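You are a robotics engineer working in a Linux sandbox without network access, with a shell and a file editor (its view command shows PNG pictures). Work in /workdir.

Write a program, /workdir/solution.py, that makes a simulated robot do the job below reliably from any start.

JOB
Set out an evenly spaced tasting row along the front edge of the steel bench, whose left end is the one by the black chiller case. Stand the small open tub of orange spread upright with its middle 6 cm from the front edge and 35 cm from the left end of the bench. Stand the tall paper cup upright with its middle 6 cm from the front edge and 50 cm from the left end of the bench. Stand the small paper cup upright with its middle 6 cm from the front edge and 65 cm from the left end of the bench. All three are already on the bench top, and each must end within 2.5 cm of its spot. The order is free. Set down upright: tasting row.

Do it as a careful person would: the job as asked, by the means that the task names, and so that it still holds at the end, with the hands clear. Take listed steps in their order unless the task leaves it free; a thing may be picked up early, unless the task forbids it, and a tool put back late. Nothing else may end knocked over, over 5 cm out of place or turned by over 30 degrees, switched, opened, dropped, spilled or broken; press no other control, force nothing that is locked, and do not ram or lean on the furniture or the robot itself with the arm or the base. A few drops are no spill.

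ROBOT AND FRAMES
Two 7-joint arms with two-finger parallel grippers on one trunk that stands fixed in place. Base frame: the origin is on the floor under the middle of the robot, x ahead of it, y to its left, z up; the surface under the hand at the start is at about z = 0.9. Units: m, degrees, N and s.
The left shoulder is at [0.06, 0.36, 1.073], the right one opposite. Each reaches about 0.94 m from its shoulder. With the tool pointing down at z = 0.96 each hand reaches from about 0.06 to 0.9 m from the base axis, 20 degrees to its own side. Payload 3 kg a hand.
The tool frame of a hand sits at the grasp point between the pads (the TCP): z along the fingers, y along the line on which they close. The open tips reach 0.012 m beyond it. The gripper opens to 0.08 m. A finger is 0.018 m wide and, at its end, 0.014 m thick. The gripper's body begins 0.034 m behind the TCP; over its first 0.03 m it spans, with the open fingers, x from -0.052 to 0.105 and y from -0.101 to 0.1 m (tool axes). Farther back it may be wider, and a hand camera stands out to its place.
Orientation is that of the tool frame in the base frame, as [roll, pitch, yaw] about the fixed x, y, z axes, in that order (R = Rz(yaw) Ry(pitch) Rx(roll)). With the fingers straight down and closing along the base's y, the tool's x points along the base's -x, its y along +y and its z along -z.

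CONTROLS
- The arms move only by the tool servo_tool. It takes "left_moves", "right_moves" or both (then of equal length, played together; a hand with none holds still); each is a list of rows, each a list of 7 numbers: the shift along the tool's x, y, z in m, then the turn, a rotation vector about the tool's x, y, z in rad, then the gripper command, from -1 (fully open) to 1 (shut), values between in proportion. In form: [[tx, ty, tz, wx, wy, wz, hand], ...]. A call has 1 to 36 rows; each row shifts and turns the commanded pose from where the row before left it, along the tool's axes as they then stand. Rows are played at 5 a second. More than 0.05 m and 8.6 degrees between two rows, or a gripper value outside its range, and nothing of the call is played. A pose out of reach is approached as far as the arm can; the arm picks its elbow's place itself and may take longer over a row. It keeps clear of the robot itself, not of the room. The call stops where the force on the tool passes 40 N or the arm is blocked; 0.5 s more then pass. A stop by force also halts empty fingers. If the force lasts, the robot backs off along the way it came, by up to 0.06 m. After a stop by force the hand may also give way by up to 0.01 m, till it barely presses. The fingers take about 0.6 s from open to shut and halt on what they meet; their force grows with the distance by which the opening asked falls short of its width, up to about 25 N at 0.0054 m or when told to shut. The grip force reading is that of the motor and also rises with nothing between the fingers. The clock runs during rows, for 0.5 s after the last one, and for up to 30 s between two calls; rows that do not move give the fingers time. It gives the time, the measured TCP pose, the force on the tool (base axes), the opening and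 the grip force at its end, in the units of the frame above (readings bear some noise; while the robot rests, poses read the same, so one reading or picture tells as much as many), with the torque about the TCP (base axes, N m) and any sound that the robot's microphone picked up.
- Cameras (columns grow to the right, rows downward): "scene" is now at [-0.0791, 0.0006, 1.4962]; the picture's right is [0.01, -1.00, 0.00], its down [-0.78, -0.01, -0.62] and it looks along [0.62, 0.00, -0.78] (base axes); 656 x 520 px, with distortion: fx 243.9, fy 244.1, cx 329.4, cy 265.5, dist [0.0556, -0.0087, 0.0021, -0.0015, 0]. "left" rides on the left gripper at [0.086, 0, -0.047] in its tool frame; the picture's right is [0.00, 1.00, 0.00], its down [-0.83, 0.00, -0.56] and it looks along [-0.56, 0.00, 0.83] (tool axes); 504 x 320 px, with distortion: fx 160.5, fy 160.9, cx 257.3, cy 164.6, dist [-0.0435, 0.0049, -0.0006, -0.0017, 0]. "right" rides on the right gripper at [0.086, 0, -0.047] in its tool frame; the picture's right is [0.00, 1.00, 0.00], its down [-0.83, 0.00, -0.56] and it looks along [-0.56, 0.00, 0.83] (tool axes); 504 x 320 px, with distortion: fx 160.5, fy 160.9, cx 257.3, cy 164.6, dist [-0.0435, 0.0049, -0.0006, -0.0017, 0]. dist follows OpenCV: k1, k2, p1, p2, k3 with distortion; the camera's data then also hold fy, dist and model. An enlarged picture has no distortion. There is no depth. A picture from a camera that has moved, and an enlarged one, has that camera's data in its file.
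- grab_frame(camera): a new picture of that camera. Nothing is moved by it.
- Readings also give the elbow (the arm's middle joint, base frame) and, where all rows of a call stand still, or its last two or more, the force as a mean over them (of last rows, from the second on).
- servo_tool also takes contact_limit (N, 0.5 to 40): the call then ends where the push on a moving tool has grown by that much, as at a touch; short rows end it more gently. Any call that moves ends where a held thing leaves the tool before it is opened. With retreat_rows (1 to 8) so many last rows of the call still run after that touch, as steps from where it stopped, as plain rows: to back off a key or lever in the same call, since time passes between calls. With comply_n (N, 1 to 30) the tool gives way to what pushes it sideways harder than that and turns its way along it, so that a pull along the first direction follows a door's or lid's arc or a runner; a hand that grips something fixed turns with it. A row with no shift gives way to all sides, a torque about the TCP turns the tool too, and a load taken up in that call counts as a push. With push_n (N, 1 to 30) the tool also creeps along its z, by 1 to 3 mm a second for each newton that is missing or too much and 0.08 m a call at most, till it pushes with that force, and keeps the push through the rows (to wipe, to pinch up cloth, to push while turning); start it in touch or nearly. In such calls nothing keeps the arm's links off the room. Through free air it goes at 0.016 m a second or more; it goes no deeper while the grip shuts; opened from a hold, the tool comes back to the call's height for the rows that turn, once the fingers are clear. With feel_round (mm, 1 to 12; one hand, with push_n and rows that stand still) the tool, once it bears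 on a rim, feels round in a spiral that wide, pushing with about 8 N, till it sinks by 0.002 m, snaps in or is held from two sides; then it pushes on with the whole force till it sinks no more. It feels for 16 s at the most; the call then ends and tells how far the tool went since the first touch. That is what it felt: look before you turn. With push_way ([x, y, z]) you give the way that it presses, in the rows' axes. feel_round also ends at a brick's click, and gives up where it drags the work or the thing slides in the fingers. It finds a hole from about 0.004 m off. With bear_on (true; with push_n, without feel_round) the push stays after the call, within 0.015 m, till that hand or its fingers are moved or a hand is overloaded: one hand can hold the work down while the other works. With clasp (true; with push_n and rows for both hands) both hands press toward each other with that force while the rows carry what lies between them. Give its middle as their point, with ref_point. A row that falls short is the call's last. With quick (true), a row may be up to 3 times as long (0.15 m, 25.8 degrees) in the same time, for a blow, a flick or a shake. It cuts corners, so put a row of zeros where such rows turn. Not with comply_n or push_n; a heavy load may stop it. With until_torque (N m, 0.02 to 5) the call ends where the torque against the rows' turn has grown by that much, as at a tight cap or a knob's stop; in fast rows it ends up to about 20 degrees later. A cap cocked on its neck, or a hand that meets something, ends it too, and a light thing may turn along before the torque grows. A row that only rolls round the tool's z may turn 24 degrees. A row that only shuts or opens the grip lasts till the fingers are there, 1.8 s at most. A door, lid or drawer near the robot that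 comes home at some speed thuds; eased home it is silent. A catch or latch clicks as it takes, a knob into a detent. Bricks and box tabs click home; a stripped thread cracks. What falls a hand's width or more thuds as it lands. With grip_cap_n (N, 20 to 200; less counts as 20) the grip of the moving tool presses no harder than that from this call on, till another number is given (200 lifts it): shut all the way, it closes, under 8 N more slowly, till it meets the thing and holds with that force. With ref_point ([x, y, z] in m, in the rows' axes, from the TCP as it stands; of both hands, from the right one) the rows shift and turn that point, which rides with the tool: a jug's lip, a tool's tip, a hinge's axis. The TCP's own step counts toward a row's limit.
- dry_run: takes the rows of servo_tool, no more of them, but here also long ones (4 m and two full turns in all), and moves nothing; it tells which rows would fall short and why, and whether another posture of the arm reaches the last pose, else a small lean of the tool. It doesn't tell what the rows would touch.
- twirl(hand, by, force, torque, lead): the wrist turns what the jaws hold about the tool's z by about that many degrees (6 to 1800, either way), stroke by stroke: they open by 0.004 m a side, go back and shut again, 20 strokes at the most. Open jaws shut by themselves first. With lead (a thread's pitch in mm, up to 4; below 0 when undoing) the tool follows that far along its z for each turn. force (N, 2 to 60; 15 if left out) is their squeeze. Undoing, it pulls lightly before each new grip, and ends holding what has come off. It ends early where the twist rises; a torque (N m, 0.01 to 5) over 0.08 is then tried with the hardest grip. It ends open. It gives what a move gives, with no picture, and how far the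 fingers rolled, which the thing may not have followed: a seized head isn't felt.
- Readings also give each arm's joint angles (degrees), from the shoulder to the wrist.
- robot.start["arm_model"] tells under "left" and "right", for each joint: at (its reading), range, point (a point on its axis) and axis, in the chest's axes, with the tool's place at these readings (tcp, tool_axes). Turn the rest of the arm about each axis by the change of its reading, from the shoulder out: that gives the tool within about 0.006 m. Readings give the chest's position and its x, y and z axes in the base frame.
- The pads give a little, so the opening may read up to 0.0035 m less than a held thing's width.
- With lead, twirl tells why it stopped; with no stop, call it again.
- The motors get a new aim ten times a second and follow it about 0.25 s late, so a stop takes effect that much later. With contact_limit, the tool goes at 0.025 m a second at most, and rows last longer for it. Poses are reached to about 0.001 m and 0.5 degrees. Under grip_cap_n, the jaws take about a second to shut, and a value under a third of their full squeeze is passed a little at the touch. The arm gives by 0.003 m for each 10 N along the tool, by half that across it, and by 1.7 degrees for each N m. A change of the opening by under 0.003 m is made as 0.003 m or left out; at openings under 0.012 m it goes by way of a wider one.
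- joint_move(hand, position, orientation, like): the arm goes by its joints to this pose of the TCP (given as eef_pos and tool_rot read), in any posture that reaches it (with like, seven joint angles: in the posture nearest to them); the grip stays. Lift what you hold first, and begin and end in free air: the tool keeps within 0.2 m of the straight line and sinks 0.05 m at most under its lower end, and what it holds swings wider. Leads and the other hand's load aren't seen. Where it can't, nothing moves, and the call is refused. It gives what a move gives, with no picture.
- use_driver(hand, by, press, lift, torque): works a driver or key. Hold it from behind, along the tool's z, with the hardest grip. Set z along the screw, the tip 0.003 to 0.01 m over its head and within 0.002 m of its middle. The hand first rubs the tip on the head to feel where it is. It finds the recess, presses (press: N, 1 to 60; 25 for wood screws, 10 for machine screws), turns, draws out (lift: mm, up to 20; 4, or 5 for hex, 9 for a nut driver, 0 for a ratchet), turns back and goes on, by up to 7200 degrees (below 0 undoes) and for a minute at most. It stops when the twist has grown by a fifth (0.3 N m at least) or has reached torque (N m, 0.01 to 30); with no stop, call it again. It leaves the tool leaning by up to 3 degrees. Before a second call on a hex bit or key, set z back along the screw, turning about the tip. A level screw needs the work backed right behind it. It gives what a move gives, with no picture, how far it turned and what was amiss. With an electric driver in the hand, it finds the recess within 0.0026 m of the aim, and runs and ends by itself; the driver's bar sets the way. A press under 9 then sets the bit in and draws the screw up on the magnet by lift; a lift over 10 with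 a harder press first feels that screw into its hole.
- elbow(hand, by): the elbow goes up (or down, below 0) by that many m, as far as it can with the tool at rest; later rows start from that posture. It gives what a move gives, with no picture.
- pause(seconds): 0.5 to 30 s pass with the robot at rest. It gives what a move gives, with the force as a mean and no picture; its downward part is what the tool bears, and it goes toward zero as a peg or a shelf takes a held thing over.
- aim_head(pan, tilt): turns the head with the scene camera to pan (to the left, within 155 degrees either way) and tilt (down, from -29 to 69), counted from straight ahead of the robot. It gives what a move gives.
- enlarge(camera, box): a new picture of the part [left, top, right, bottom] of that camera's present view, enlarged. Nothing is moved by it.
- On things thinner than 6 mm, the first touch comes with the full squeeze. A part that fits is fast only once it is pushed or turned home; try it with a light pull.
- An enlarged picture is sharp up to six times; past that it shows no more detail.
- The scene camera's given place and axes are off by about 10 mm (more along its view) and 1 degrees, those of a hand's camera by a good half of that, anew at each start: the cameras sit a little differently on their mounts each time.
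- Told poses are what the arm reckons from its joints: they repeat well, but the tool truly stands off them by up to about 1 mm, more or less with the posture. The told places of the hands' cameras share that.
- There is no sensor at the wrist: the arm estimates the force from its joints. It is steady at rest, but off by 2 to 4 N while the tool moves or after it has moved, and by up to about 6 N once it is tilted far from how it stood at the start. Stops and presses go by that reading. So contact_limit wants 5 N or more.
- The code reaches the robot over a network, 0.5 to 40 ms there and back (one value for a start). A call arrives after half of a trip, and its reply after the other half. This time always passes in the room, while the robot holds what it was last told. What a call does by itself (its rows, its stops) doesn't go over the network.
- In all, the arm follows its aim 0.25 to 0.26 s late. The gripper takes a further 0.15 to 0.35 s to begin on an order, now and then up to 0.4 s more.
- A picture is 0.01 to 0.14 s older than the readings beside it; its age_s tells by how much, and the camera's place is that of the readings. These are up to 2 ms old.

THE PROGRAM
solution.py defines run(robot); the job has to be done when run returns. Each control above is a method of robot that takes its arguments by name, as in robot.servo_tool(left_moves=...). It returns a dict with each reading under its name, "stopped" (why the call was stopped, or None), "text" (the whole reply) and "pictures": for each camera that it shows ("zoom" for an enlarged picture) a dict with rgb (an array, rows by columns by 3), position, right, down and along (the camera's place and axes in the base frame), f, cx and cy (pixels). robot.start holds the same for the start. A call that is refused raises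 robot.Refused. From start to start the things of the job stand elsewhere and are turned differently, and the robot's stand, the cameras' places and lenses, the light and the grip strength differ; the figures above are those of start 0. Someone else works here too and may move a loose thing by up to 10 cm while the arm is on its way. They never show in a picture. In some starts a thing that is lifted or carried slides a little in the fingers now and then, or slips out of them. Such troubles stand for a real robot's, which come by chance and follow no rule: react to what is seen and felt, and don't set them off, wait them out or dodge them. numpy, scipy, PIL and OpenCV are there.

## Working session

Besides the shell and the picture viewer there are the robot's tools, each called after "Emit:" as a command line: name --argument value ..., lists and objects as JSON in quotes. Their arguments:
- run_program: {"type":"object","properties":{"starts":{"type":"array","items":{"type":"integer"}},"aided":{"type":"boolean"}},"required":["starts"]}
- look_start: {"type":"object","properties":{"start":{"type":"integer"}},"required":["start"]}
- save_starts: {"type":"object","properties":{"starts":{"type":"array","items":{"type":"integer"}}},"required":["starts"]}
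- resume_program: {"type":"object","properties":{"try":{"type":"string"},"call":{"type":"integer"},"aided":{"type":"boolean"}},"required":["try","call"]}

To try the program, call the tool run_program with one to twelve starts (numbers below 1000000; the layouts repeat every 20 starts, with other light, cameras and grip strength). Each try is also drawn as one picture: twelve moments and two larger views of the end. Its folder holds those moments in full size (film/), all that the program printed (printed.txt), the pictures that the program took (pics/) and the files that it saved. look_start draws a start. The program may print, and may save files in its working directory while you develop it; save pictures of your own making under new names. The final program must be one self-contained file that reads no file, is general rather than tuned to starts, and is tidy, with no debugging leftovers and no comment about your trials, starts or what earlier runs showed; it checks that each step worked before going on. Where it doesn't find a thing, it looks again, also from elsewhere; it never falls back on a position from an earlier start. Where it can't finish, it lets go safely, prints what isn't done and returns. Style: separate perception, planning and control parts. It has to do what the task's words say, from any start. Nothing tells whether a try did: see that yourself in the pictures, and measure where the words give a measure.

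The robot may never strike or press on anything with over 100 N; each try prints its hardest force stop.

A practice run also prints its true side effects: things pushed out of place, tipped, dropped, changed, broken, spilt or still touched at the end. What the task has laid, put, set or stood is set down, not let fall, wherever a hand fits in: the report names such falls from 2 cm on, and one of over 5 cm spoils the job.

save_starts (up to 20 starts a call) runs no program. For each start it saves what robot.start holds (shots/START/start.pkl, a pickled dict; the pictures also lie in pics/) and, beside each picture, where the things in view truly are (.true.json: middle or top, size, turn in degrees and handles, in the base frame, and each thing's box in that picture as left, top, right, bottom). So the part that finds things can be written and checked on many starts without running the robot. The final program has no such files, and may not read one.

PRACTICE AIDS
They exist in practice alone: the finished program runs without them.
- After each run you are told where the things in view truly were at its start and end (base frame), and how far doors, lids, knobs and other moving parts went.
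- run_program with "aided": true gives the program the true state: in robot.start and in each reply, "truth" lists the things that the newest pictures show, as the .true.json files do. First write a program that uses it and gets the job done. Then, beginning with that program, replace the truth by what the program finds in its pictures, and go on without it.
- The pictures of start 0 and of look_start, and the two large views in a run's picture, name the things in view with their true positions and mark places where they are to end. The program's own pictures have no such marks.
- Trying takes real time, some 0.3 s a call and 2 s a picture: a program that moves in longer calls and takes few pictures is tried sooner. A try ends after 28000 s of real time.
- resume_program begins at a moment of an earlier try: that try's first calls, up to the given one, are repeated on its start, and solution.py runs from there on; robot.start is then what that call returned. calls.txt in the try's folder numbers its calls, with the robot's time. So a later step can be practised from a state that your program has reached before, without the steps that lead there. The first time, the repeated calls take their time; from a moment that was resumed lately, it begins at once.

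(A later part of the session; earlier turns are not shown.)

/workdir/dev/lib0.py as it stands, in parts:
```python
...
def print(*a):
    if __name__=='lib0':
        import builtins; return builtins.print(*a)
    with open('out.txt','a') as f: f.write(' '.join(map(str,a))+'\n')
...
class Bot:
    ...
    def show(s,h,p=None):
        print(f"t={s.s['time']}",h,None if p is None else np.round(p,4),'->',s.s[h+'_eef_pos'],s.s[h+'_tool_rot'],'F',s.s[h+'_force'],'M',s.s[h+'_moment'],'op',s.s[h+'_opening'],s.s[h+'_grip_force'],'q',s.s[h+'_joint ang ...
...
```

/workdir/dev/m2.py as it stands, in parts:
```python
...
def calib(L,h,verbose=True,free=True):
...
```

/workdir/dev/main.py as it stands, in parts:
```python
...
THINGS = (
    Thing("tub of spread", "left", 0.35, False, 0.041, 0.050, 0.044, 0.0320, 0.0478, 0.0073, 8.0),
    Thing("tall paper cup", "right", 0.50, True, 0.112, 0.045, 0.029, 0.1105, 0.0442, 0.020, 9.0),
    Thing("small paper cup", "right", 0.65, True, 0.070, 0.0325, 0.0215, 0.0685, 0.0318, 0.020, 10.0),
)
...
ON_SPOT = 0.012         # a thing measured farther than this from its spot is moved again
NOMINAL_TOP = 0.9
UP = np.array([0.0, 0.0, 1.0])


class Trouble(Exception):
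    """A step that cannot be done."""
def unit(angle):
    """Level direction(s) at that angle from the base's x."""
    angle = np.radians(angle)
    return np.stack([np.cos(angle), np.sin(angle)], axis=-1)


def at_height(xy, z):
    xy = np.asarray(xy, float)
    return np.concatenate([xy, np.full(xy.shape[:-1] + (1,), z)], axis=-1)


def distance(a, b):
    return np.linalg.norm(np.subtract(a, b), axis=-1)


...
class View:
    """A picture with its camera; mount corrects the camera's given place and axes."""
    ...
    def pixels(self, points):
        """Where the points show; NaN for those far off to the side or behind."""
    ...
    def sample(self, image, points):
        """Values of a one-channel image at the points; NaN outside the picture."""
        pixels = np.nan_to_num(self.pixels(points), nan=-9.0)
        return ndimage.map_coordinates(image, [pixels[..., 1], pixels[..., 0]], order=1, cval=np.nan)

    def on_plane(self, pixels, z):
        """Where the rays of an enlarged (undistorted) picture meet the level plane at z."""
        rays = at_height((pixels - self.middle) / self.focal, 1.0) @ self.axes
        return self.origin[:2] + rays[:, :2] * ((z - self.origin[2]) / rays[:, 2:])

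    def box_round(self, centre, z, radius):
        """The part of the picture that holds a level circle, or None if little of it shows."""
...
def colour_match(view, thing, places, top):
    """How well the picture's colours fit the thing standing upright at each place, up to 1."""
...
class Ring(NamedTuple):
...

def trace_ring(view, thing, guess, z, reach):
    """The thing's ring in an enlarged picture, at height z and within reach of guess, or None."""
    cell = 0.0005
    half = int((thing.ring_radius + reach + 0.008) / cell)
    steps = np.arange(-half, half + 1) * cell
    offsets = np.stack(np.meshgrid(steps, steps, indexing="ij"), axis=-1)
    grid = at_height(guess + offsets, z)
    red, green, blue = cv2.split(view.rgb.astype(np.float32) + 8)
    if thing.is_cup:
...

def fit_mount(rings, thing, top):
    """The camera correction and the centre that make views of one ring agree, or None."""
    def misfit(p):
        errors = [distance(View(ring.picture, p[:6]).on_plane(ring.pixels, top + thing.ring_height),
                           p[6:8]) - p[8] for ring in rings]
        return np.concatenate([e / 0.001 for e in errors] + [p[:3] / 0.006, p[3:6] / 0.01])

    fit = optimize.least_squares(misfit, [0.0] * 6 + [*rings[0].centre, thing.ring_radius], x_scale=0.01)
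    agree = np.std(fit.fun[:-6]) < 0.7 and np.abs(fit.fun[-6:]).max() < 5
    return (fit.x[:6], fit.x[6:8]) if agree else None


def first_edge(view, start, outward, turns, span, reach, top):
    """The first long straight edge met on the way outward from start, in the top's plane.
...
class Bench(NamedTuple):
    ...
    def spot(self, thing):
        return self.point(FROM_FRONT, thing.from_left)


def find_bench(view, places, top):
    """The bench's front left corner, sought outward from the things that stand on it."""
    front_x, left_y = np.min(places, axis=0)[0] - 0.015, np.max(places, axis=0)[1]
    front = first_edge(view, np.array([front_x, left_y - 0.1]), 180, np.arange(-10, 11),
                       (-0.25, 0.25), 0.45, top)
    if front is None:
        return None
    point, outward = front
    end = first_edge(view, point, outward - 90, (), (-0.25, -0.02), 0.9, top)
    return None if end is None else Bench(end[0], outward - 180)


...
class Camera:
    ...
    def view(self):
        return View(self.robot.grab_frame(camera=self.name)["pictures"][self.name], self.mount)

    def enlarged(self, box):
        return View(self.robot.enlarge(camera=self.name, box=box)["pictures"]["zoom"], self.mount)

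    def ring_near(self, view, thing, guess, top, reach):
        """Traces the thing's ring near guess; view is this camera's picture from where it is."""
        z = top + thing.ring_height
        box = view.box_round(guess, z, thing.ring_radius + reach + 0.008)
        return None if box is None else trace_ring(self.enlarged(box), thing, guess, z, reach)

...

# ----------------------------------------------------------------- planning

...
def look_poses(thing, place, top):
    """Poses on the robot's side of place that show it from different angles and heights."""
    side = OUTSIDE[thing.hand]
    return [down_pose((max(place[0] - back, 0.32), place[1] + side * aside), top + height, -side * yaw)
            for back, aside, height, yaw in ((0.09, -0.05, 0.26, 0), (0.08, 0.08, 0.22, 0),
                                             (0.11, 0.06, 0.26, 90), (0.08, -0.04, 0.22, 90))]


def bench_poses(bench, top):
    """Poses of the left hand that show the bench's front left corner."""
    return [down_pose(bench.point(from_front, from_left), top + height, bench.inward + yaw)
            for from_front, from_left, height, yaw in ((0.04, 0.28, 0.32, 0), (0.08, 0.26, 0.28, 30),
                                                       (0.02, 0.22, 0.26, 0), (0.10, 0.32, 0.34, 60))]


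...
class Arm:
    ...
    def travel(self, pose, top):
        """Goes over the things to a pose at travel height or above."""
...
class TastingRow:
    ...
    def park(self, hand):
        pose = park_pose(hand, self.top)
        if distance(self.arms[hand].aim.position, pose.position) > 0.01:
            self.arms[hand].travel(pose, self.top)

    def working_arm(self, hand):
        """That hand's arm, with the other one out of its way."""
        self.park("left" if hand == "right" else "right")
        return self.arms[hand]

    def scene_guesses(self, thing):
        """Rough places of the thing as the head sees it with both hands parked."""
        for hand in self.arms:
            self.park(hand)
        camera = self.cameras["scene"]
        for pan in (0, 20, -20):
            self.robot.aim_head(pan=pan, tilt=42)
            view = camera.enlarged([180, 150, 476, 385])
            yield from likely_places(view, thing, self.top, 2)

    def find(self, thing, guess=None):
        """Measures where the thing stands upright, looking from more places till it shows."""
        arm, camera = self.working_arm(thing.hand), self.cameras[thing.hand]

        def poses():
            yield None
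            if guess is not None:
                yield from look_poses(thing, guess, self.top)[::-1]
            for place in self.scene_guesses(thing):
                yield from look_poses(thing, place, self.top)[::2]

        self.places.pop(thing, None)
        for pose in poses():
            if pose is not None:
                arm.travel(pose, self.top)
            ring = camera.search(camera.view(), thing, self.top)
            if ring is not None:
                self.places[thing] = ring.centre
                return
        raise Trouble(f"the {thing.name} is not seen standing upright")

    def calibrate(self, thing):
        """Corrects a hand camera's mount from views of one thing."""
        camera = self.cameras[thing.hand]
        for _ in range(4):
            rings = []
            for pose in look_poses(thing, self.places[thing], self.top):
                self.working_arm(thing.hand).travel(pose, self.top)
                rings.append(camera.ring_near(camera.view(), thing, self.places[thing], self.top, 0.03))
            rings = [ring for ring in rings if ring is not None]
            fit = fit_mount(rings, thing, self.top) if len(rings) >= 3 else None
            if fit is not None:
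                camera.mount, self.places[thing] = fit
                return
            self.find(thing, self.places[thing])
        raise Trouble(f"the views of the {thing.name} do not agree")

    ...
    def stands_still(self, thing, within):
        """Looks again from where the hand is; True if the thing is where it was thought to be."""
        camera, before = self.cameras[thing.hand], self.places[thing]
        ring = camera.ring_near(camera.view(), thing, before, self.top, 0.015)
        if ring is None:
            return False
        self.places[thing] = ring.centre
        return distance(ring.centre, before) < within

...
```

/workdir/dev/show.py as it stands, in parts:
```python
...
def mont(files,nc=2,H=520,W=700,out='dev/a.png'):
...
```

View /workdir/dev/a.png

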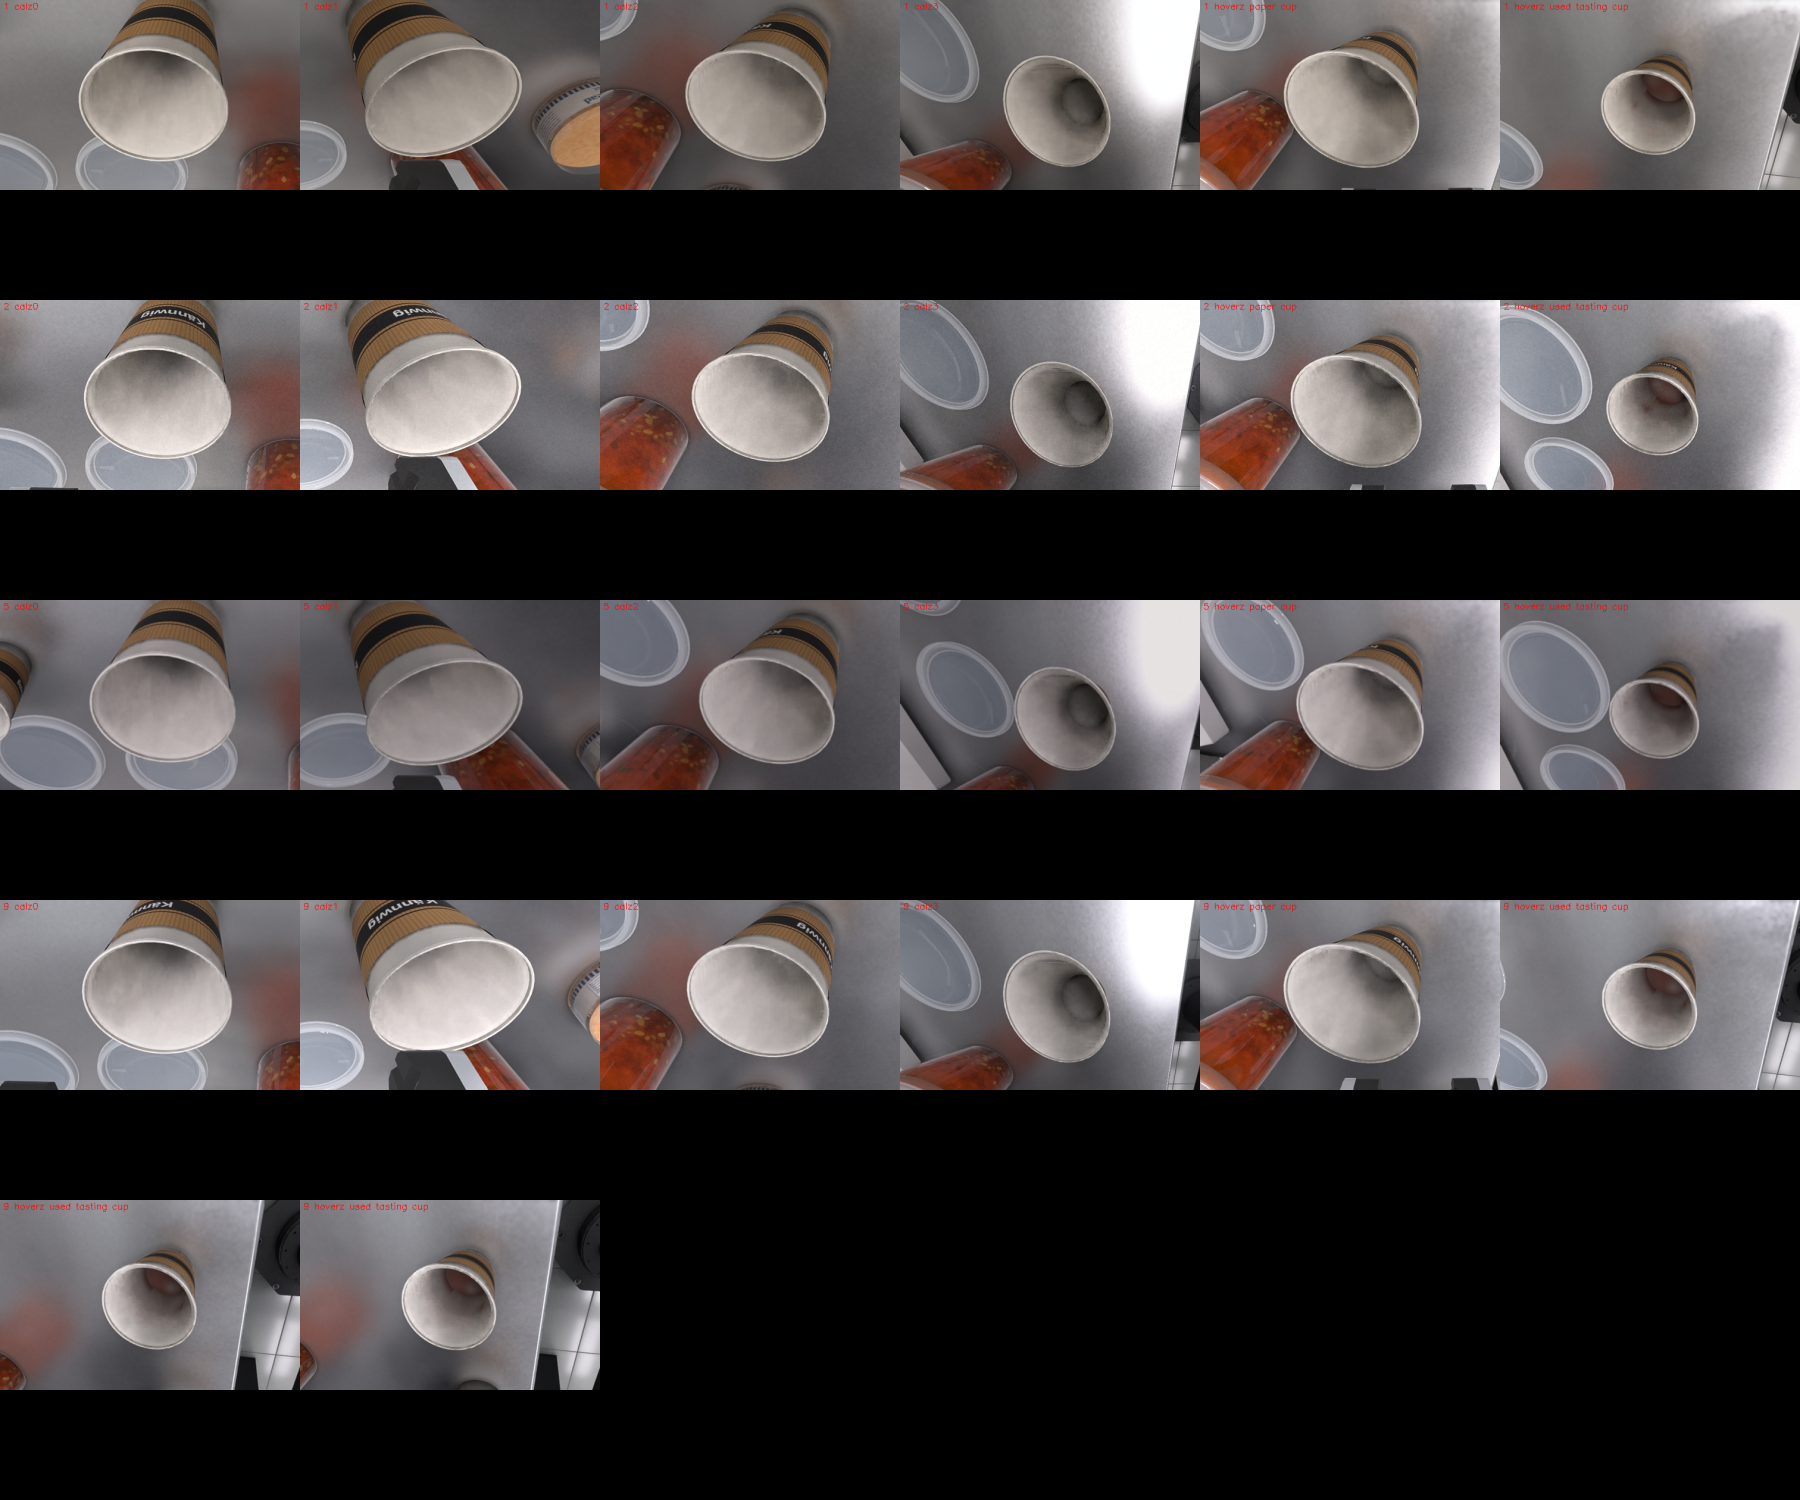

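```bash
cd /workdir && cat > dev/d1.py <<'E'
import sys,pickle,time;sys.path.insert(0,'dev')
import numpy as np, main as M, cv2, show, m2
from scipy import ndimage
ims=[]
for s in (2,5):
    L=pickle.load(open(f'runs/005_start{s}/log.pkl','rb'))
    mount=m2.calib(L,'right')
    t=M.THINGS[1]
    for e in L:
        if e['cam']=='right' and e['tag'].startswith('calz'):
            c=m2.tr(e,'paper cup')[:2]
            v=M.View(e['pic'])
            r=M.trace_ring(v,t,c+0.01,0.9+t.ring_height,0.025)
            P=v.on_plane(r.pixels,0.9+t.ring_height)
            print(s,e['tag'],len(r.pixels),((r.centre-c)*1e3).round(1),M.distance(P,r.centre).mean().round(4),m2.tr(e,'paper cup'))
            a=e['pic']['rgb'][...,::-1].copy()
            for p in r.pixels: cv2.circle(a,(int(p[0]),int(p[1])),2,(0,0,255),-1)
            ims.append(a)
show.mont(ims,4,300,470)
E
python3 dev/d1.py
```

```text
right mount [-3.5 -2.7 -2. ] [0.08 0.14 0.37] err [ 0.3 -0.4] z,r [1.0069 0.0447] rms 0.22 inl [np.float64(1.0), np.float64(0.99), np.float64(1.0), np.float64(0.99)] raw [np.float64(0.0036), np.float64(0.0008), np.float64(0.0042), np.float64(0.0046)]
2 calz0 89 [1.5 3.3] 0.0442 [ 0.663 -0.039  0.956]
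2 calz1 68 [-2.5 -2.1] 0.0414 [ 0.663 -0.039  0.956]
2 calz2 66 [-4.9 -0.7] 0.0424 [ 0.663 -0.039  0.956]
2 calz3 66 [-5.3  2.6] 0.0425 [ 0.663 -0.039  0.956]
right mount [-3.4 -6.1 -4. ] [-0.18 -0.31 -0.69] err [ 0.3 -0.3] z,r [1.0089 0.0443] rms 0.18 inl [np.float64(0.98), np.float64(1.0), np.float64(1.0), np.float64(1.0)] raw [np.float64(0.0063), np.float64(0.0081), np.float64(0.0069), np.float64(0.0078)]
5 calz0 68 [2.  5.8] 0.0416 [ 0.578 -0.178  0.956]
5 calz1 76 [4.9 1.9] 0.0419 [ 0.578 -0.178  0.956]
5 calz2 90 [-6.   3.3] 0.0434 [ 0.578 -0.178  0.956]
5 calz3 89 [-5.5  5.5] 0.0436 [ 0.578 -0.178  0.956]
```

View /workdir/dev/a.png

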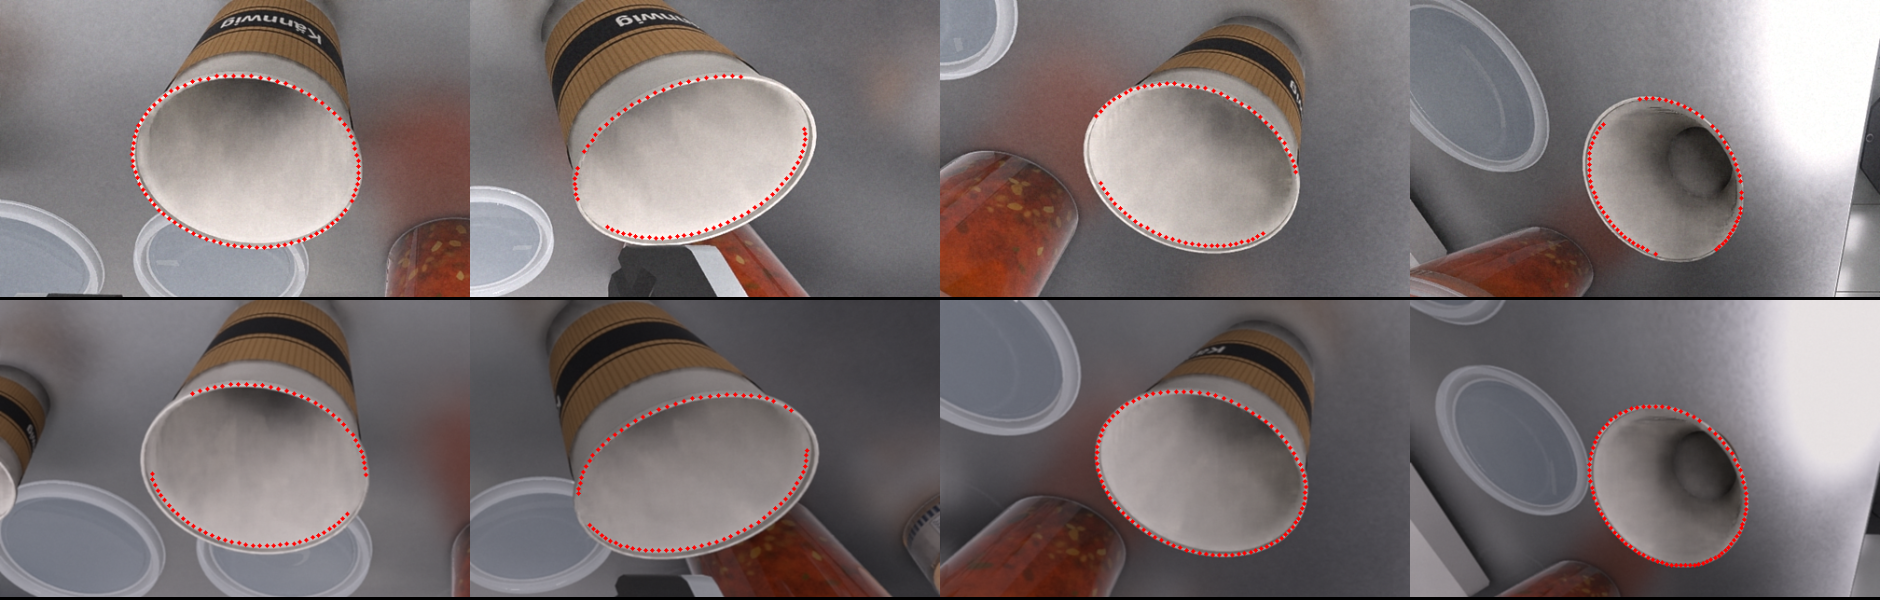

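```bash
cd /workdir && cp dev/main.py dev/main_v0.py && python3 - <<'E'
s=open('dev/main.py').read()
a=s.index('def trace_ring('); b=s.index('def fit_mount(')
s=s[:a]+'''def ring_strength(view, thing, points):
    """How much a grid of points looks like the thing's ring: a bright line, or the spread's border."""
    red, green, blue = cv2.split(view.rgb.astype(np.float32) + 8)
    if thing.is_cup:
        plane = view.sample(np.log(red + green + blue), points)
        strength = (ndimage.gaussian_filter(plane, 1.2) - ndimage.gaussian_filter(plane, 3.0)) / 0.02
    else:
        plane = view.sample(np.log(red / blue), points)
        strength = ndimage.gaussian_gradient_magnitude(plane, 1.5) / 0.04
    return np.nan_to_num(strength)


def trace_rings(view, thing, guess, top, reach):
    """Rings of the thing's size within reach of guess in an enlarged picture, clearest first."""
    cell, z = 0.0005, top + thing.ring_height
    half = int((thing.ring_radius + reach + 0.008) / cell)
    steps = np.arange(-half, half + 1) * cell
    offsets = np.stack(np.meshgrid(steps, steps, indexing="ij"), axis=-1)
    strength = ring_strength(view, thing, at_height(guess + offsets, z))

    from_guess = np.linalg.norm(offsets, axis=-1)
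    crop = slice(int(reach / cell), -int(reach / cell))
    sizes = thing.ring_radius * np.linspace(0.94, 1.06, 9)
    kernels = [np.exp(-((from_guess[crop, crop] - size) / 0.0007) ** 2) for size in sizes]
    votes = np.array([signal.fftconvolve(CLIP(strength), kernel / kernel.sum(), mode="same")
                      for kernel in kernels])
    votes[:, from_guess > reach] = 0

    spokes = unit(np.arange(0, 360, 4))
    for _ in range(6):
        size, row, column = np.unravel_index(votes.argmax(), votes.shape)
        if votes[size, row, column] < 0.1:
            return
        circle = np.array([*offsets[row, column], sizes[size]])
        votes[:, distance(offsets, circle[:2]) < 0.015] = 0
        for _ in range(2):
            probes = circle[:2] + spokes[:, None] * (circle[2] + np.linspace(-0.002, 0.002, 21))[:, None]
            profile = ndimage.map_coordinates(strength, np.moveaxis(probes / cell + half, -1, 0), order=1)
            points = probes[np.arange(len(spokes)), profile.argmax(axis=1)]
            clear = profile.max(axis=1) > 0.4
            circle = optimize.least_squares(lambda c: clear * (distance(points, c[:2]) - c[2]), circle,
                                            loss="cauchy", f_scale=0.0004).x
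        points = points[clear & (np.abs(distance(points, circle[:2]) - circle[2]) < 0.0008)]
        if len(points) >= 0.55 * len(spokes):
            yield Ring(guess + circle[:2], view.picture, view.pixels(at_height(guess + points, z)))


'''+s[b:]
s=s.replace("NOMINAL_TOP = 0.9\n","NOMINAL_TOP = 0.9\nCLIP=lambda s:np.clip(s,-1,1)\n")
open('dev/main.py','w').write(s)
E
cat > dev/d1.py <<'E'
import sys,pickle,time;sys.path.insert(0,'dev')
import numpy as np, main as M, cv2, show, m2
N=dict(zip(['pimento spread tub','paper cup','used tasting cup'],M.THINGS))
LL={s:pickle.load(open(f'runs/005_start{s}/log.pkl','rb')) for s in (1,2,5,9)}
for nm,f in dict(c2=lambda s:np.clip(s,-2,2),c3=lambda s:np.clip(s,-3,3),p3=lambda s:np.clip(s,0,3),sq=lambda s:np.sqrt(np.clip(s,0,5))).items():
  M.CLIP=f; out=[]
  for s,L in LL.items():
    for e in L:
        if e['cam']=='right' and e['tag'].startswith(('calz','hoverz','near','down')):
            n='used tasting cup' if 'used' in e['tag'] else 'paper cup'; t=N[n]
            if m2.tr(e,n) is None: continue
            c=m2.tr(e,n)[:2]
            v=M.View(e['pic'])
            r=next(M.trace_rings(v,t,c+0.005,0.9,0.025),None)
            out.append(e['tag'][0]+str(0 if r is None else len(r.pixels)))
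  print(nm,' '.join(out))
print([(e['tag'],e['pic']['rgb'].shape,round(e['pic']['f'])) for e in LL[1] if e['cam']=='right'])
E
python3 dev/d1.py; df -h /workdir | tail -1
```

```text
c2 c66 c89 c64 c89 h90 n77 d73 h90 n71 d77 c89 c89 c66 c86 h90 n73 d78 h90 n72 d72 c88 c89 c90 c89 h90 n82 d75 h89 n68 d69 c90 c71 c60 c90 h90 n76 d76 h90 n77 d74 h90 n79 d71 h90 n79 d69
c3 c90 c89 c90 c89 h90 n77 d73 h90 n71 d75 c89 c89 c90 c86 h90 n73 d78 h90 n72 d72 c88 c89 c90 c89 h90 n82 d76 h89 n68 d69 c90 c71 c90 c90 h90 n76 d76 h90 n77 d74 h90 n79 d71 h90 n79 d69
p3 c90 c89 c90 c89 h90 n77 d73 h90 n71 d75 c89 c89 c90 c86 h90 n73 d78 h90 n72 d72 c88 c89 c90 c89 h90 n82 d78 h89 n68 d69 c90 c80 c90 c90 h90 n76 d76 h90 n77 d74 h90 n79 d72 h90 n79 d69
sq c90 c89 c90 c89 h90 n77 d73 h90 n71 d77 c89 c89 c90 c86 h90 n73 d78 h90 n72 d72 c88 c89 c90 c89 h90 n82 d76 h89 n68 d69 c90 c80 c90 c90 h90 n76 d76 h90 n77 d74 h90 n79 d72 h90 n79 d69
[('survey', (320, 504, 3), 160), ('cal0', (320, 504, 3), 160), ('calz0', (319, 504, 3), 724), ('cal1', (320, 504, 3), 160), ('calz1', (319, 504, 3), 606), ('cal2', (320, 504, 3), 160), ('calz2', (319, 504, 3), 620), ('cal3', (320, 504, 3), 160), ('calz3', (319, 504, 3), 289), ('edge0', (320, 504, 3), 160), ('edge1', (320, 504, 3), 160), ('hover paper cup', (320, 504, 3), 160), ('hoverz paper cup', (319, 504, 3), 375), ('near paper cup', (320, 504, 3), 160), ('down paper cup', (320, 504, 3), 160), ('lift paper cup', (320, 504, 3), 160), ('carry paper cup', (320, 504, 3), 160), ('carry paper cup', (320, 504, 3), 160), ('after paper cup', (320, 504, 3), 160), ('hover used tasting cup', (320, 504, 3), 160), ('hoverz used tasting cup', (319, 504, 3), 416), ('near used tasting cup', (320, 504, 3), 160), ('down used tasting cup', (320, 504, 3), 160), ('lift used tasting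 cup', (320, 504, 3), 160), ('carry used tasting cup', (320, 504, 3), 160), ('carry used tasting cup', (320, 504, 3), 160), ('after used tasting cup', (320, 504, 3), 160), ('final', (320, 504, 3), 160)]
/dev/vda        252G  1.7G   80G   2% /
```

```bash
cd /workdir && python3 - <<'E'
s=open('dev/main.py').read()
s=s.replace("CLIP=lambda s:np.clip(s,-1,1)\n","").replace("CLIP(strength)","np.clip(strength, 0, 3)")
open('dev/main.py','w').write(s)
E
cat > dev/d2.py <<'E'
import sys,pickle,time;sys.path.insert(0,'dev')
import numpy as np, main as M, cv2, show, m2
N=dict(zip(['pimento spread tub','paper cup','used tasting cup'],M.THINGS))
ims=[]
for s in (1,2,5,9):
    L=pickle.load(open(f'runs/005_start{s}/log.pkl','rb')); print('==',s)
    mount={}
    for h,n in (('left','pimento spread tub'),('right','paper cup')):
        rings=[next(M.trace_rings(M.View(e['pic']),N[n],m2.tr(e,n)[:2]+0.01,0.9,0.025)) for e in L if e['cam']==h and e['tag'].startswith('calz')]
        f=M.fit_mount(rings,N[n],0.9); mount[h]=f[0]; print(h,[len(r.pixels) for r in rings],(f[0][:3]*1e3).round(1),((f[1]-m2.tr(L[0],n)[:2])*1e3).round(1))
    b=m2.tr(L[0],'packing bench'); cor=np.array([b[0]-0.405,b[1]+0.98]); pl=[m2.tr(L[0],n)[:2] for n in N]
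    for e in L:
        if e['cam']=='scene': continue
        v=M.View(e['pic'],mount[e['cam']]); tag=e['tag']
        if s in (1,5) and (tag in('survey','cal0','cal3') or tag.startswith(('hover ','after'))):
            for n,t in N.items():
                if m2.tr(e,n) is None or (tag[:5] in('hover','after') and n not in tag) or e['cam']!=t.hand: continue
                c=m2.tr(e,n)[:2]; t0=time.time()
                R=list(M.trace_rings(v,t,c+0.04,0.9,0.12))
                print('  ',tag[:5],n[:3],' '.join(f'{M.distance(r.centre,c)*1e3:.0f}/{len(r.pixels)}/{M.colour_match(v,t,r.centre[None],0.9)[0]:.2f}' for r in R),f'{time.time()-t0:.1f}s')
        if e['cam']=='left' and tag in('survey','edge0','edge1','edge2','cal1'):
            B=M.find_bench(v,pl,0.9); print('   bench',tag,B and (((B.corner-cor)*1e3).round(1),round(B.inward,2)),(e['pose'][0][:2]-cor).round(2),e['pose'][0][2])
            if s in(1,5): ims.append(e['pic']['rgb'][...,::-1])
show.mont(ims,5,250,390)
E
python3 dev/d2.py
```

```text
== 1
left [90, 86, 89, 90] [ 2.1 -0.6 -8. ] [-0.1  0.7]
right [90, 89, 90, 89] [-1.9  1.8 -0.3] [0.8 0.5]
   surve pim  0.3s
   bench survey (array([ 5.2, -1.1]), np.float64(-0.6)) [-0.02 -0.23] 1.2399
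   surve pap 2/62/0.71 0.3s
   surve use 2/61/0.38 0.2s
   cal0 pim 1/55/1.00 0.3s
   bench cal1 None [ 0.19 -0.28] 1.1201
   cal3 pim 1/83/1.00 0.3s
   bench edge0 None [ 0.17 -0.2 ] 1.1496
   bench edge1 None [ 0.1  -0.22] 1.1499
   bench edge2 None [ 0.1  -0.45] 1.1504
   cal0 pap 2/62/0.64 0.3s
   cal0 use 1/81/0.70 0.2s
   cal3 pap 1/87/0.01 0.3s
   cal3 use  0.2s
   hover pim 2/70/1.00 3/53/1.00 0.3s
   after pim 1/73/1.00 4/56/1.00 0.3s
   hover pap 3/90/0.48 0.3s
   after pap 2/80/0.42 0.3s
   hover use 1/86/0.47 150/60/0.00 0.2s
   after use 1/87/0.47 0.2s
== 2
left [89, 87, 89, 90] [ -1.9   0.8 -12. ] [0.2 1.4]
right [89, 89, 90, 86] [-3.5 -0.4 -5. ] [ 0.4 -0.4]
   bench survey (array([-2., -2.]), np.float64(0.0)) [-0.12 -0.33] 1.2393
   bench cal1 (array([-2.8,  0.3]), np.float64(-0.15)) [ 0.14 -0.23] 1.1201
   bench edge0 None [ 0.17 -0.2 ] 1.1494
   bench edge1 None [ 0.1  -0.22] 1.1493
   bench edge2 None [ 0.1  -0.45] 1.1499
== 5
left [87, 86, 89, 90] [ 2.8 -3.2 13.9] [-0.5 -0.4]
right [88, 89, 90, 89] [-3.3 -5.1 -5.4] [ 0.3 -0.3]
   surve pim  0.3s
   bench survey (array([-4.3, -6.4]), np.float64(0.15)) [-0.02 -0.23] 1.2402
   surve pap 3/52/0.72 0.2s
   surve use  0.2s
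   cal0 pim 1/54/1.00 0.3s
   bench cal1 None [ 0.23 -0.27] 1.1196
   cal3 pim 1/84/1.00 0.3s
   bench edge0 None [ 0.17 -0.2 ] 1.1494
   bench edge1 None [ 0.1  -0.22] 1.1494
   bench edge2 None [ 0.1  -0.45] 1.15
   cal0 pap 3/63/0.63 0.2s
   cal0 use  0.2s
   cal3 pap 1/88/-0.00 0.3s
   cal3 use  0.2s
   hover pim 0/86/1.00 0.3s
   hover pim 1/88/1.00 3/50/1.00 2/54/1.00 4/60/1.00 0.3s
   hover pim 0/88/1.00 4/53/1.00 0.3s
   after pim 0/88/1.00 4/58/1.00 3/56/1.00 0.3s
   hover pap 1/90/0.45 0.3s
   after pap 1/81/0.43 0.3s
   hover use 1/80/0.41 74/64/0.00 104/68/0.00 0.2s
   after use 0/88/0.46 0.2s
== 9
left [86, 86, 90, 90] [2.1 1.9 5.6] [0.9 0.1]
right [90, 80, 90, 90] [1.1 3.  2.4] [-0.3  0.6]
   bench survey (array([-5.3, -2.2]), np.float64(0.15)) [ 0.08 -0.23] 1.2395
   bench cal1 None [ 0.15 -0.29] 1.1198
   bench edge0 None [ 0.17 -0.2 ] 1.1503
   bench edge1 None [ 0.1  -0.22] 1.1502
   bench edge2 (array([  -1.4, -391.6]), np.float64(-0.3)) [ 0.1  -0.45] 1.1502
```

View /workdir/dev/a.png

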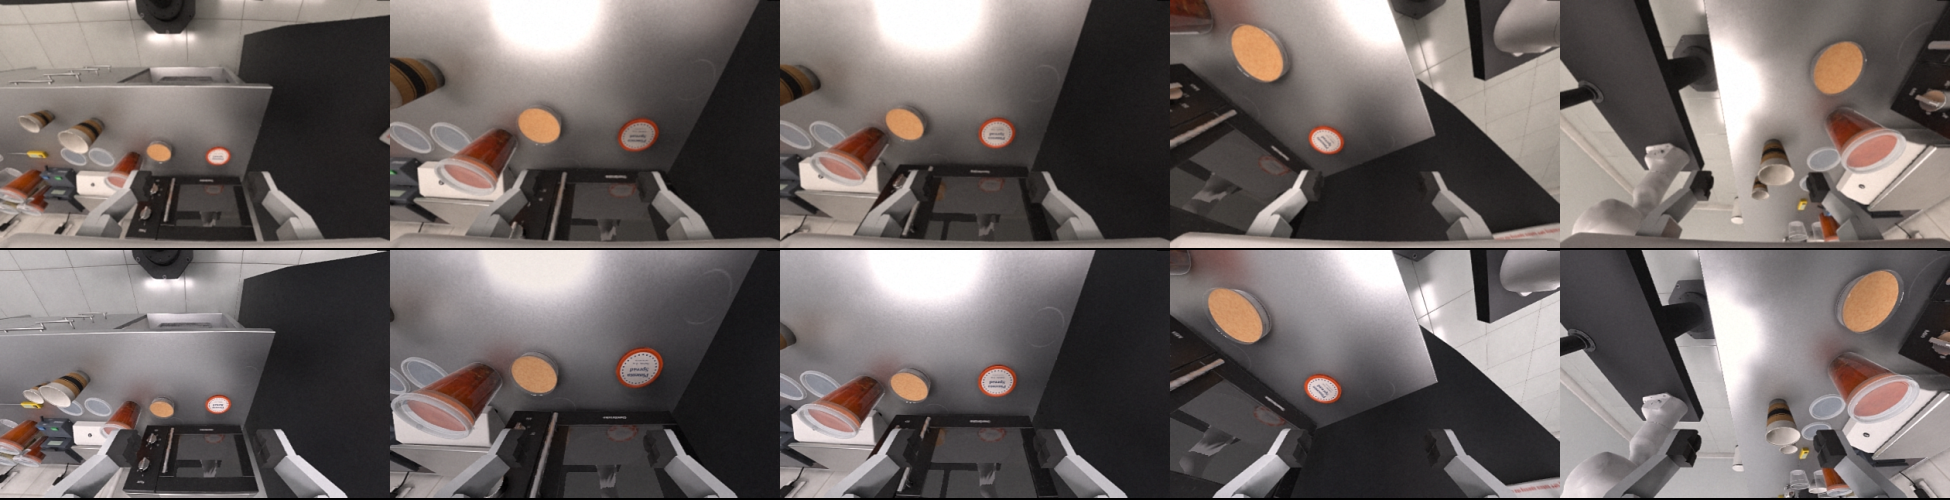

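```bash
cd /workdir && python3 - <<'E'
s=open('dev/main.py').read()
a=s.index('    def ring_near('); b=s.index('# ----------------------------------------------------------------- planning')
s=s[:a]+'''    def rings_near(self, view, thing, guess, top, reach):
        """Rings like the thing's within reach of guess; view is this camera's picture from where it is."""
        box = view.box_round(guess, top + thing.ring_height, thing.ring_radius + reach + 0.008)
        return iter(()) if box is None else trace_rings(self.enlarged(box), thing, guess, top, reach)

    def measure(self, thing, guess, top, reach):
        """The ring of a thing whose place is known to within reach, or None."""
        return next(self.rings_near(self.view(), thing, guess, top, reach), None)

    def search(self, thing, guess, top):
        """The thing's ring well round guess, where its size and its colours both fit, or None."""
        view = self.view()
        for rough in self.rings_near(view, thing, guess, top, SEARCH_REACH):
            if colour_match(view, thing, rough.centre[None], top)[0] > 0.25:
                return next(self.rings_near(view, thing, rough.centre, top, 0.012), None)
        return None


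'''+s[b:]
s=s.replace("NOMINAL_TOP = 0.9\n","SEARCH_REACH = 0.12     # how far a thing may be from where it was last seen\nNOMINAL_TOP = 0.9\n")
a=s.index('    def find(self'); b=s.index('    def calibrate(')
s=s[:a]+'''    def find(self, thing, guess):
        """Measures where the thing stands upright, looking from more places till it shows."""
        arm, camera = self.working_arm(thing.hand), self.cameras[thing.hand]

        def sights():
            if guess is not None:
                for pose in [None] + look_poses(thing, guess, self.top):
                    yield pose, guess
            for place in self.scene_guesses(thing):
                for pose in look_poses(thing, place, self.top)[::2]:
                    yield pose, place

        self.places.pop(thing, None)
        for pose, place in sights():
            if pose is not None:
                arm.travel(pose, self.top)
            ring = camera.search(thing, place, self.top)
            if ring is not None:
                self.places[thing] = ring.centre
                return
        raise Trouble(f"the {thing.name} is not seen standing upright")

'''+s[b:]
s=s.replace("rings.append(camera.ring_near(camera.view(), thing, self.places[thing], self.top, 0.03))","rings.append(camera.measure(thing, self.places[thing], self.top, 0.03))")
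s=s.replace('''        for hand in self.arms:
            self.park(hand)
        for thing in THINGS:
            self.find(thing)
''','''        guesses = [next(self.scene_guesses(thing), None) for thing in THINGS]
        for thing, guess in zip(THINGS, guesses):
            self.find(thing, guess)
''')
s=s.replace('''        camera, before = self.cameras[thing.hand], self.places[thing]
        ring = camera.ring_near(camera.view(), thing, before, self.top, 0.015)
''','''        before = self.places[thing]
        ring = self.cameras[thing.hand].measure(thing, before, self.top, 0.015)
''')
s=s.replace("end = first_edge(view, point, outward - 90,","end = first_edge(view, point + 0.1 * unit(outward - 90), outward - 90,")
s=s.replace("((0.04, 0.28, 0.32, 0), (0.08, 0.26, 0.28, 30),\n                                                       (0.02, 0.22, 0.26, 0), (0.10, 0.32, 0.34, 60))","((0.04, 0.28, 0.32, 0), (0.04, 0.32, 0.28, 20),\n                                                       (0.02, 0.22, 0.26, 0), (0.06, 0.36, 0.34, 30))")
open('dev/main.py','w').write(s)
E
cat > dev/wrap.py <<'E'


# ---- dev wrapper
import pickle as _pk, traceback as _tb, time as _time
_LOG=[]; _TXT=open('out.txt','w'); _ST={'t':0,'truth':{},'ctx':[]}
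_NM={'tub of spread':'pimento spread tub','tall paper cup':'paper cup','small paper cup':'used tasting cup'}
def _p(*a): _TXT.write(f"{_ST['t']:6.1f} "+' '*len(_ST['ctx'])+' '.join(map(str,a))+'\n'); _TXT.flush()
def _c(t): return np.array(t.get('centre',t.get('top')),float)
class _Proxy:
    def __init__(s,r):
        s._r=r; s.start=r.start; s.Refused=r.Refused; s._truth(r.start,True)
    def _truth(s,rep,first=False):
        T=rep.get('truth') or []
        T=T['things'] if isinstance(T,dict) else T
        for t in T:
            key=t['name']
            if sum(u['name']==key for u in T)>1 or 'lid' in key and key not in _ST['truth'] and not first: continue
            o=_ST['truth'].get(key)
            if o is not None and (np.linalg.norm(_c(t)-_c(o))>0.002 and np.linalg.norm(_c(t)-_c(o))<0.3 or abs(t.get('tilt',0)-o.get('tilt',0))>3): _p('  # TRUE MOVED',key,_c(o),'->',_c(t),'tilt',t.get('tilt'))
            _ST['truth'][key]=t
    def __getattr__(s,n):
        f=getattr(s._r,n)
        def g(**k):
            rep=f(**k); _ST['t']=rep.get('time',_ST['t']); s._truth(rep)
            if n in('grab_frame','enlarge'):
                pic=rep['pictures']['zoom' if n=='enlarge' else k['camera']]
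                _LOG.append(dict(tag='/'.join(_ST['ctx'])+('z' if n=='enlarge' else ''),cam=k['camera'],t=_ST['t'],pic=pic,truth=rep.get('truth')))
            if n=='servo_tool':
                h='left' if 'left_moves' in k else 'right'
                _p('  .',h[0],len(k[h+'_moves']),rep[h+'_eef_pos'],'F',rep[h+'_force'],'op',rep[h+'_opening'],'STOP '+rep['stopped'] if rep['stopped'] else '','REACH' if 'out of reach' in rep['text'] else '', 'SOUND '+str(rep.get('sound')) if rep.get('sound') else '')
            if n=='dry_run' and 'fall short' in rep['text']: _p('  DRY',rep['text'][:200])
            return rep
        return g
def _err(thing,xy):
    t=_ST['truth'].get(_NM[thing.name]); return None if t is None else ((xy-_c(t)[:2])*1e3).round(1)
def _trace(cls,n):
    f=getattr(cls,n)
    def g(self,*a,**k):
        th=next((x for x in a if isinstance(x,Thing)),None)
        _ST['ctx'].append(n+(':'+th.name[:4] if th else ''))
        try: r=f(self,*a,**k)
        finally: c=_ST['ctx'].pop()
        d=r
        if isinstance(r,Ring): d=f'ring {len(r.pixels)} err {_err(th,r.centre)}'
        if isinstance(r,Bench) or n=='measure_bench':
            B=r or self.bench; b=_ST['truth'].get('packing bench'); d=(B.corner.round(4),round(B.inward,2),'err',None if b is None else ((B.corner-_c(b)[:2]-(-0.405,0.98))*1e3).round(1))
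        if isinstance(r,Move): d=(round(r.heading),np.round(r.route,3).tolist())
        if n=='calibrate': d=((self.cameras[th.hand].mount*1e3).round(1),'err',_err(th,self.places[th]))
        if n=='feel_top': d=self.top
        if n in('find','transfer'): d=(self.places[th].round(4),None if self.bench is None else ((self.places[th]-self.bench.spot(th))*1e3).round(1))
        _p(c,'=',d,f'[pic {len(_LOG)-1}]' if cls is Camera else ''); return r
    setattr(cls,n,g)
for _n in ('find','calibrate','sight_bench','measure_bench','feel_top','stands_still','choose_move','pinch','carry','let_go','transfer','check_all'): _trace(TastingRow,_n)
for _n in ('measure','search'): _trace(Camera,_n)
_run=run
def run(robot):
    try: _run(_Proxy(robot))
    except Exception: print(_tb.format_exc()[-600:]); _p(_tb.format_exc())
    _p('END'); _pk.dump(_LOG,open('log.pkl','wb'))
E
cat > dev/build.sh <<'E'
cat /workdir/dev/main.py /workdir/dev/wrap.py > /workdir/solution.py && python3 -c "import ast;ast.parse(open('/workdir/solution.py').read())"
E
sh dev/build.sh; grep -n "ring_near\|trace_ring(" solution.py
```

```text
(no output)
```

Emit:
run_program --starts '[3]' --aided true

```text
start 3: the program ran to its end; ended at 201 s after 161 calls; force stops 0; side effects: none; picture: runs/008_start3/film.png
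truly, at the start (base frame, m): pimento spread tub middle [0.594, 0.24, 0.921], turned -178.0 degrees; packing bench top [0.775, -0.38, 0.9], turned -90.0 degrees; paper cup middle [0.565, -0.05, 0.956], turned -90.0 degrees; used tasting cup middle [0.571, -0.23, 0.935], turned 95.0 degrees; tub lid middle [0.695, -0.23, 0.904], turned -90.0 degrees; shop scale tare button middle [0.826, -0.16, 0.964], slid to -0.0 (shut 0.0, open 0.002); tub lid middle [0.695, -0.09, 0.904], turned -90.0 degrees; microwave power dial middle [0.79, 0.166, 1.094], turned to 180.0 degrees (shut 0.0, open 180.0); tub lid middle [0.695, 0.065, 1.03], turned -80.0 degrees; microwave door middle [0.818, 0.396, 1.041], turned to 0.0 degrees (shut 0.0, open 100.0); print key middle [0.799, -0.335, 0.954], slid to -0.0 (shut 0.0, open 0.002); dip lid middle [0.67, 0.45, 0.905], turned -90.0 degrees; thermometer key middle [0.68, -0.38, 0.919], slid to -0.0 (shut 0.0, open 0.002); microwave timer dial middle [0.79, 0.166, 0.997], turned to 0.0 degrees (shut 0.0, open 300.0); minestrone tub middle [0.695, 0.065, 0.966], turned -80.0 degrees; probe thermometer middle [0.68, -0.47, 0.909], turned -90.0 degrees
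truly, at the end (base frame, m): pimento spread tub middle [0.425, 0.247, 0.921], turned -176.0 degrees; packing bench top [0.775, -0.38, 0.9], turned -90.0 degrees; paper cup middle [0.427, 0.097, 0.956], turned -89.0 degrees; used tasting cup middle [0.426, -0.053, 0.935], turned 96.0 degrees; cooling switch middle [0.356, 0.689, 1.175], turned to 24.0 degrees (shut -24.0, open 24.0); tub lid middle [0.695, 0.065, 1.03], turned -80.0 degrees
truly, parts that move: shop scale tare button slides from 0 (shut) to 2 (open) mm: -0 at the start, -0 to -0 on the way, -0 at the end; microwave power dial turns from 0 (shut) to 180 (open) degrees: 180 at the start, 180 to 180 on the way, 180 at the end; microwave door turns from 0 (shut) to 100 (open) degrees: 0 at the start, 0 to 0 on the way, 0 at the end; print key slides from 0 (shut) to 2 (open) mm: -0 at the start, -0 to -0 on the way, -0 at the end; thermometer key slides from 0 (shut) to 2 (open) mm: -0 at the start, -0 to -0 on the way, -0 at the end; microwave timer dial turns from 0 (shut) to 300 (open) degrees: 0 at the start, 0 to 0 on the way, 0 at the end; feed key slides from 0 (shut) to 2 (open) mm: -0 at the start, -0 to -0 on the way, -0 at the end; printer switch turns from -24 (shut) to 24 (open) degrees: -24 at the start, -24 to -24 on the way, -24 at the end
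The tasting row is set out.
```

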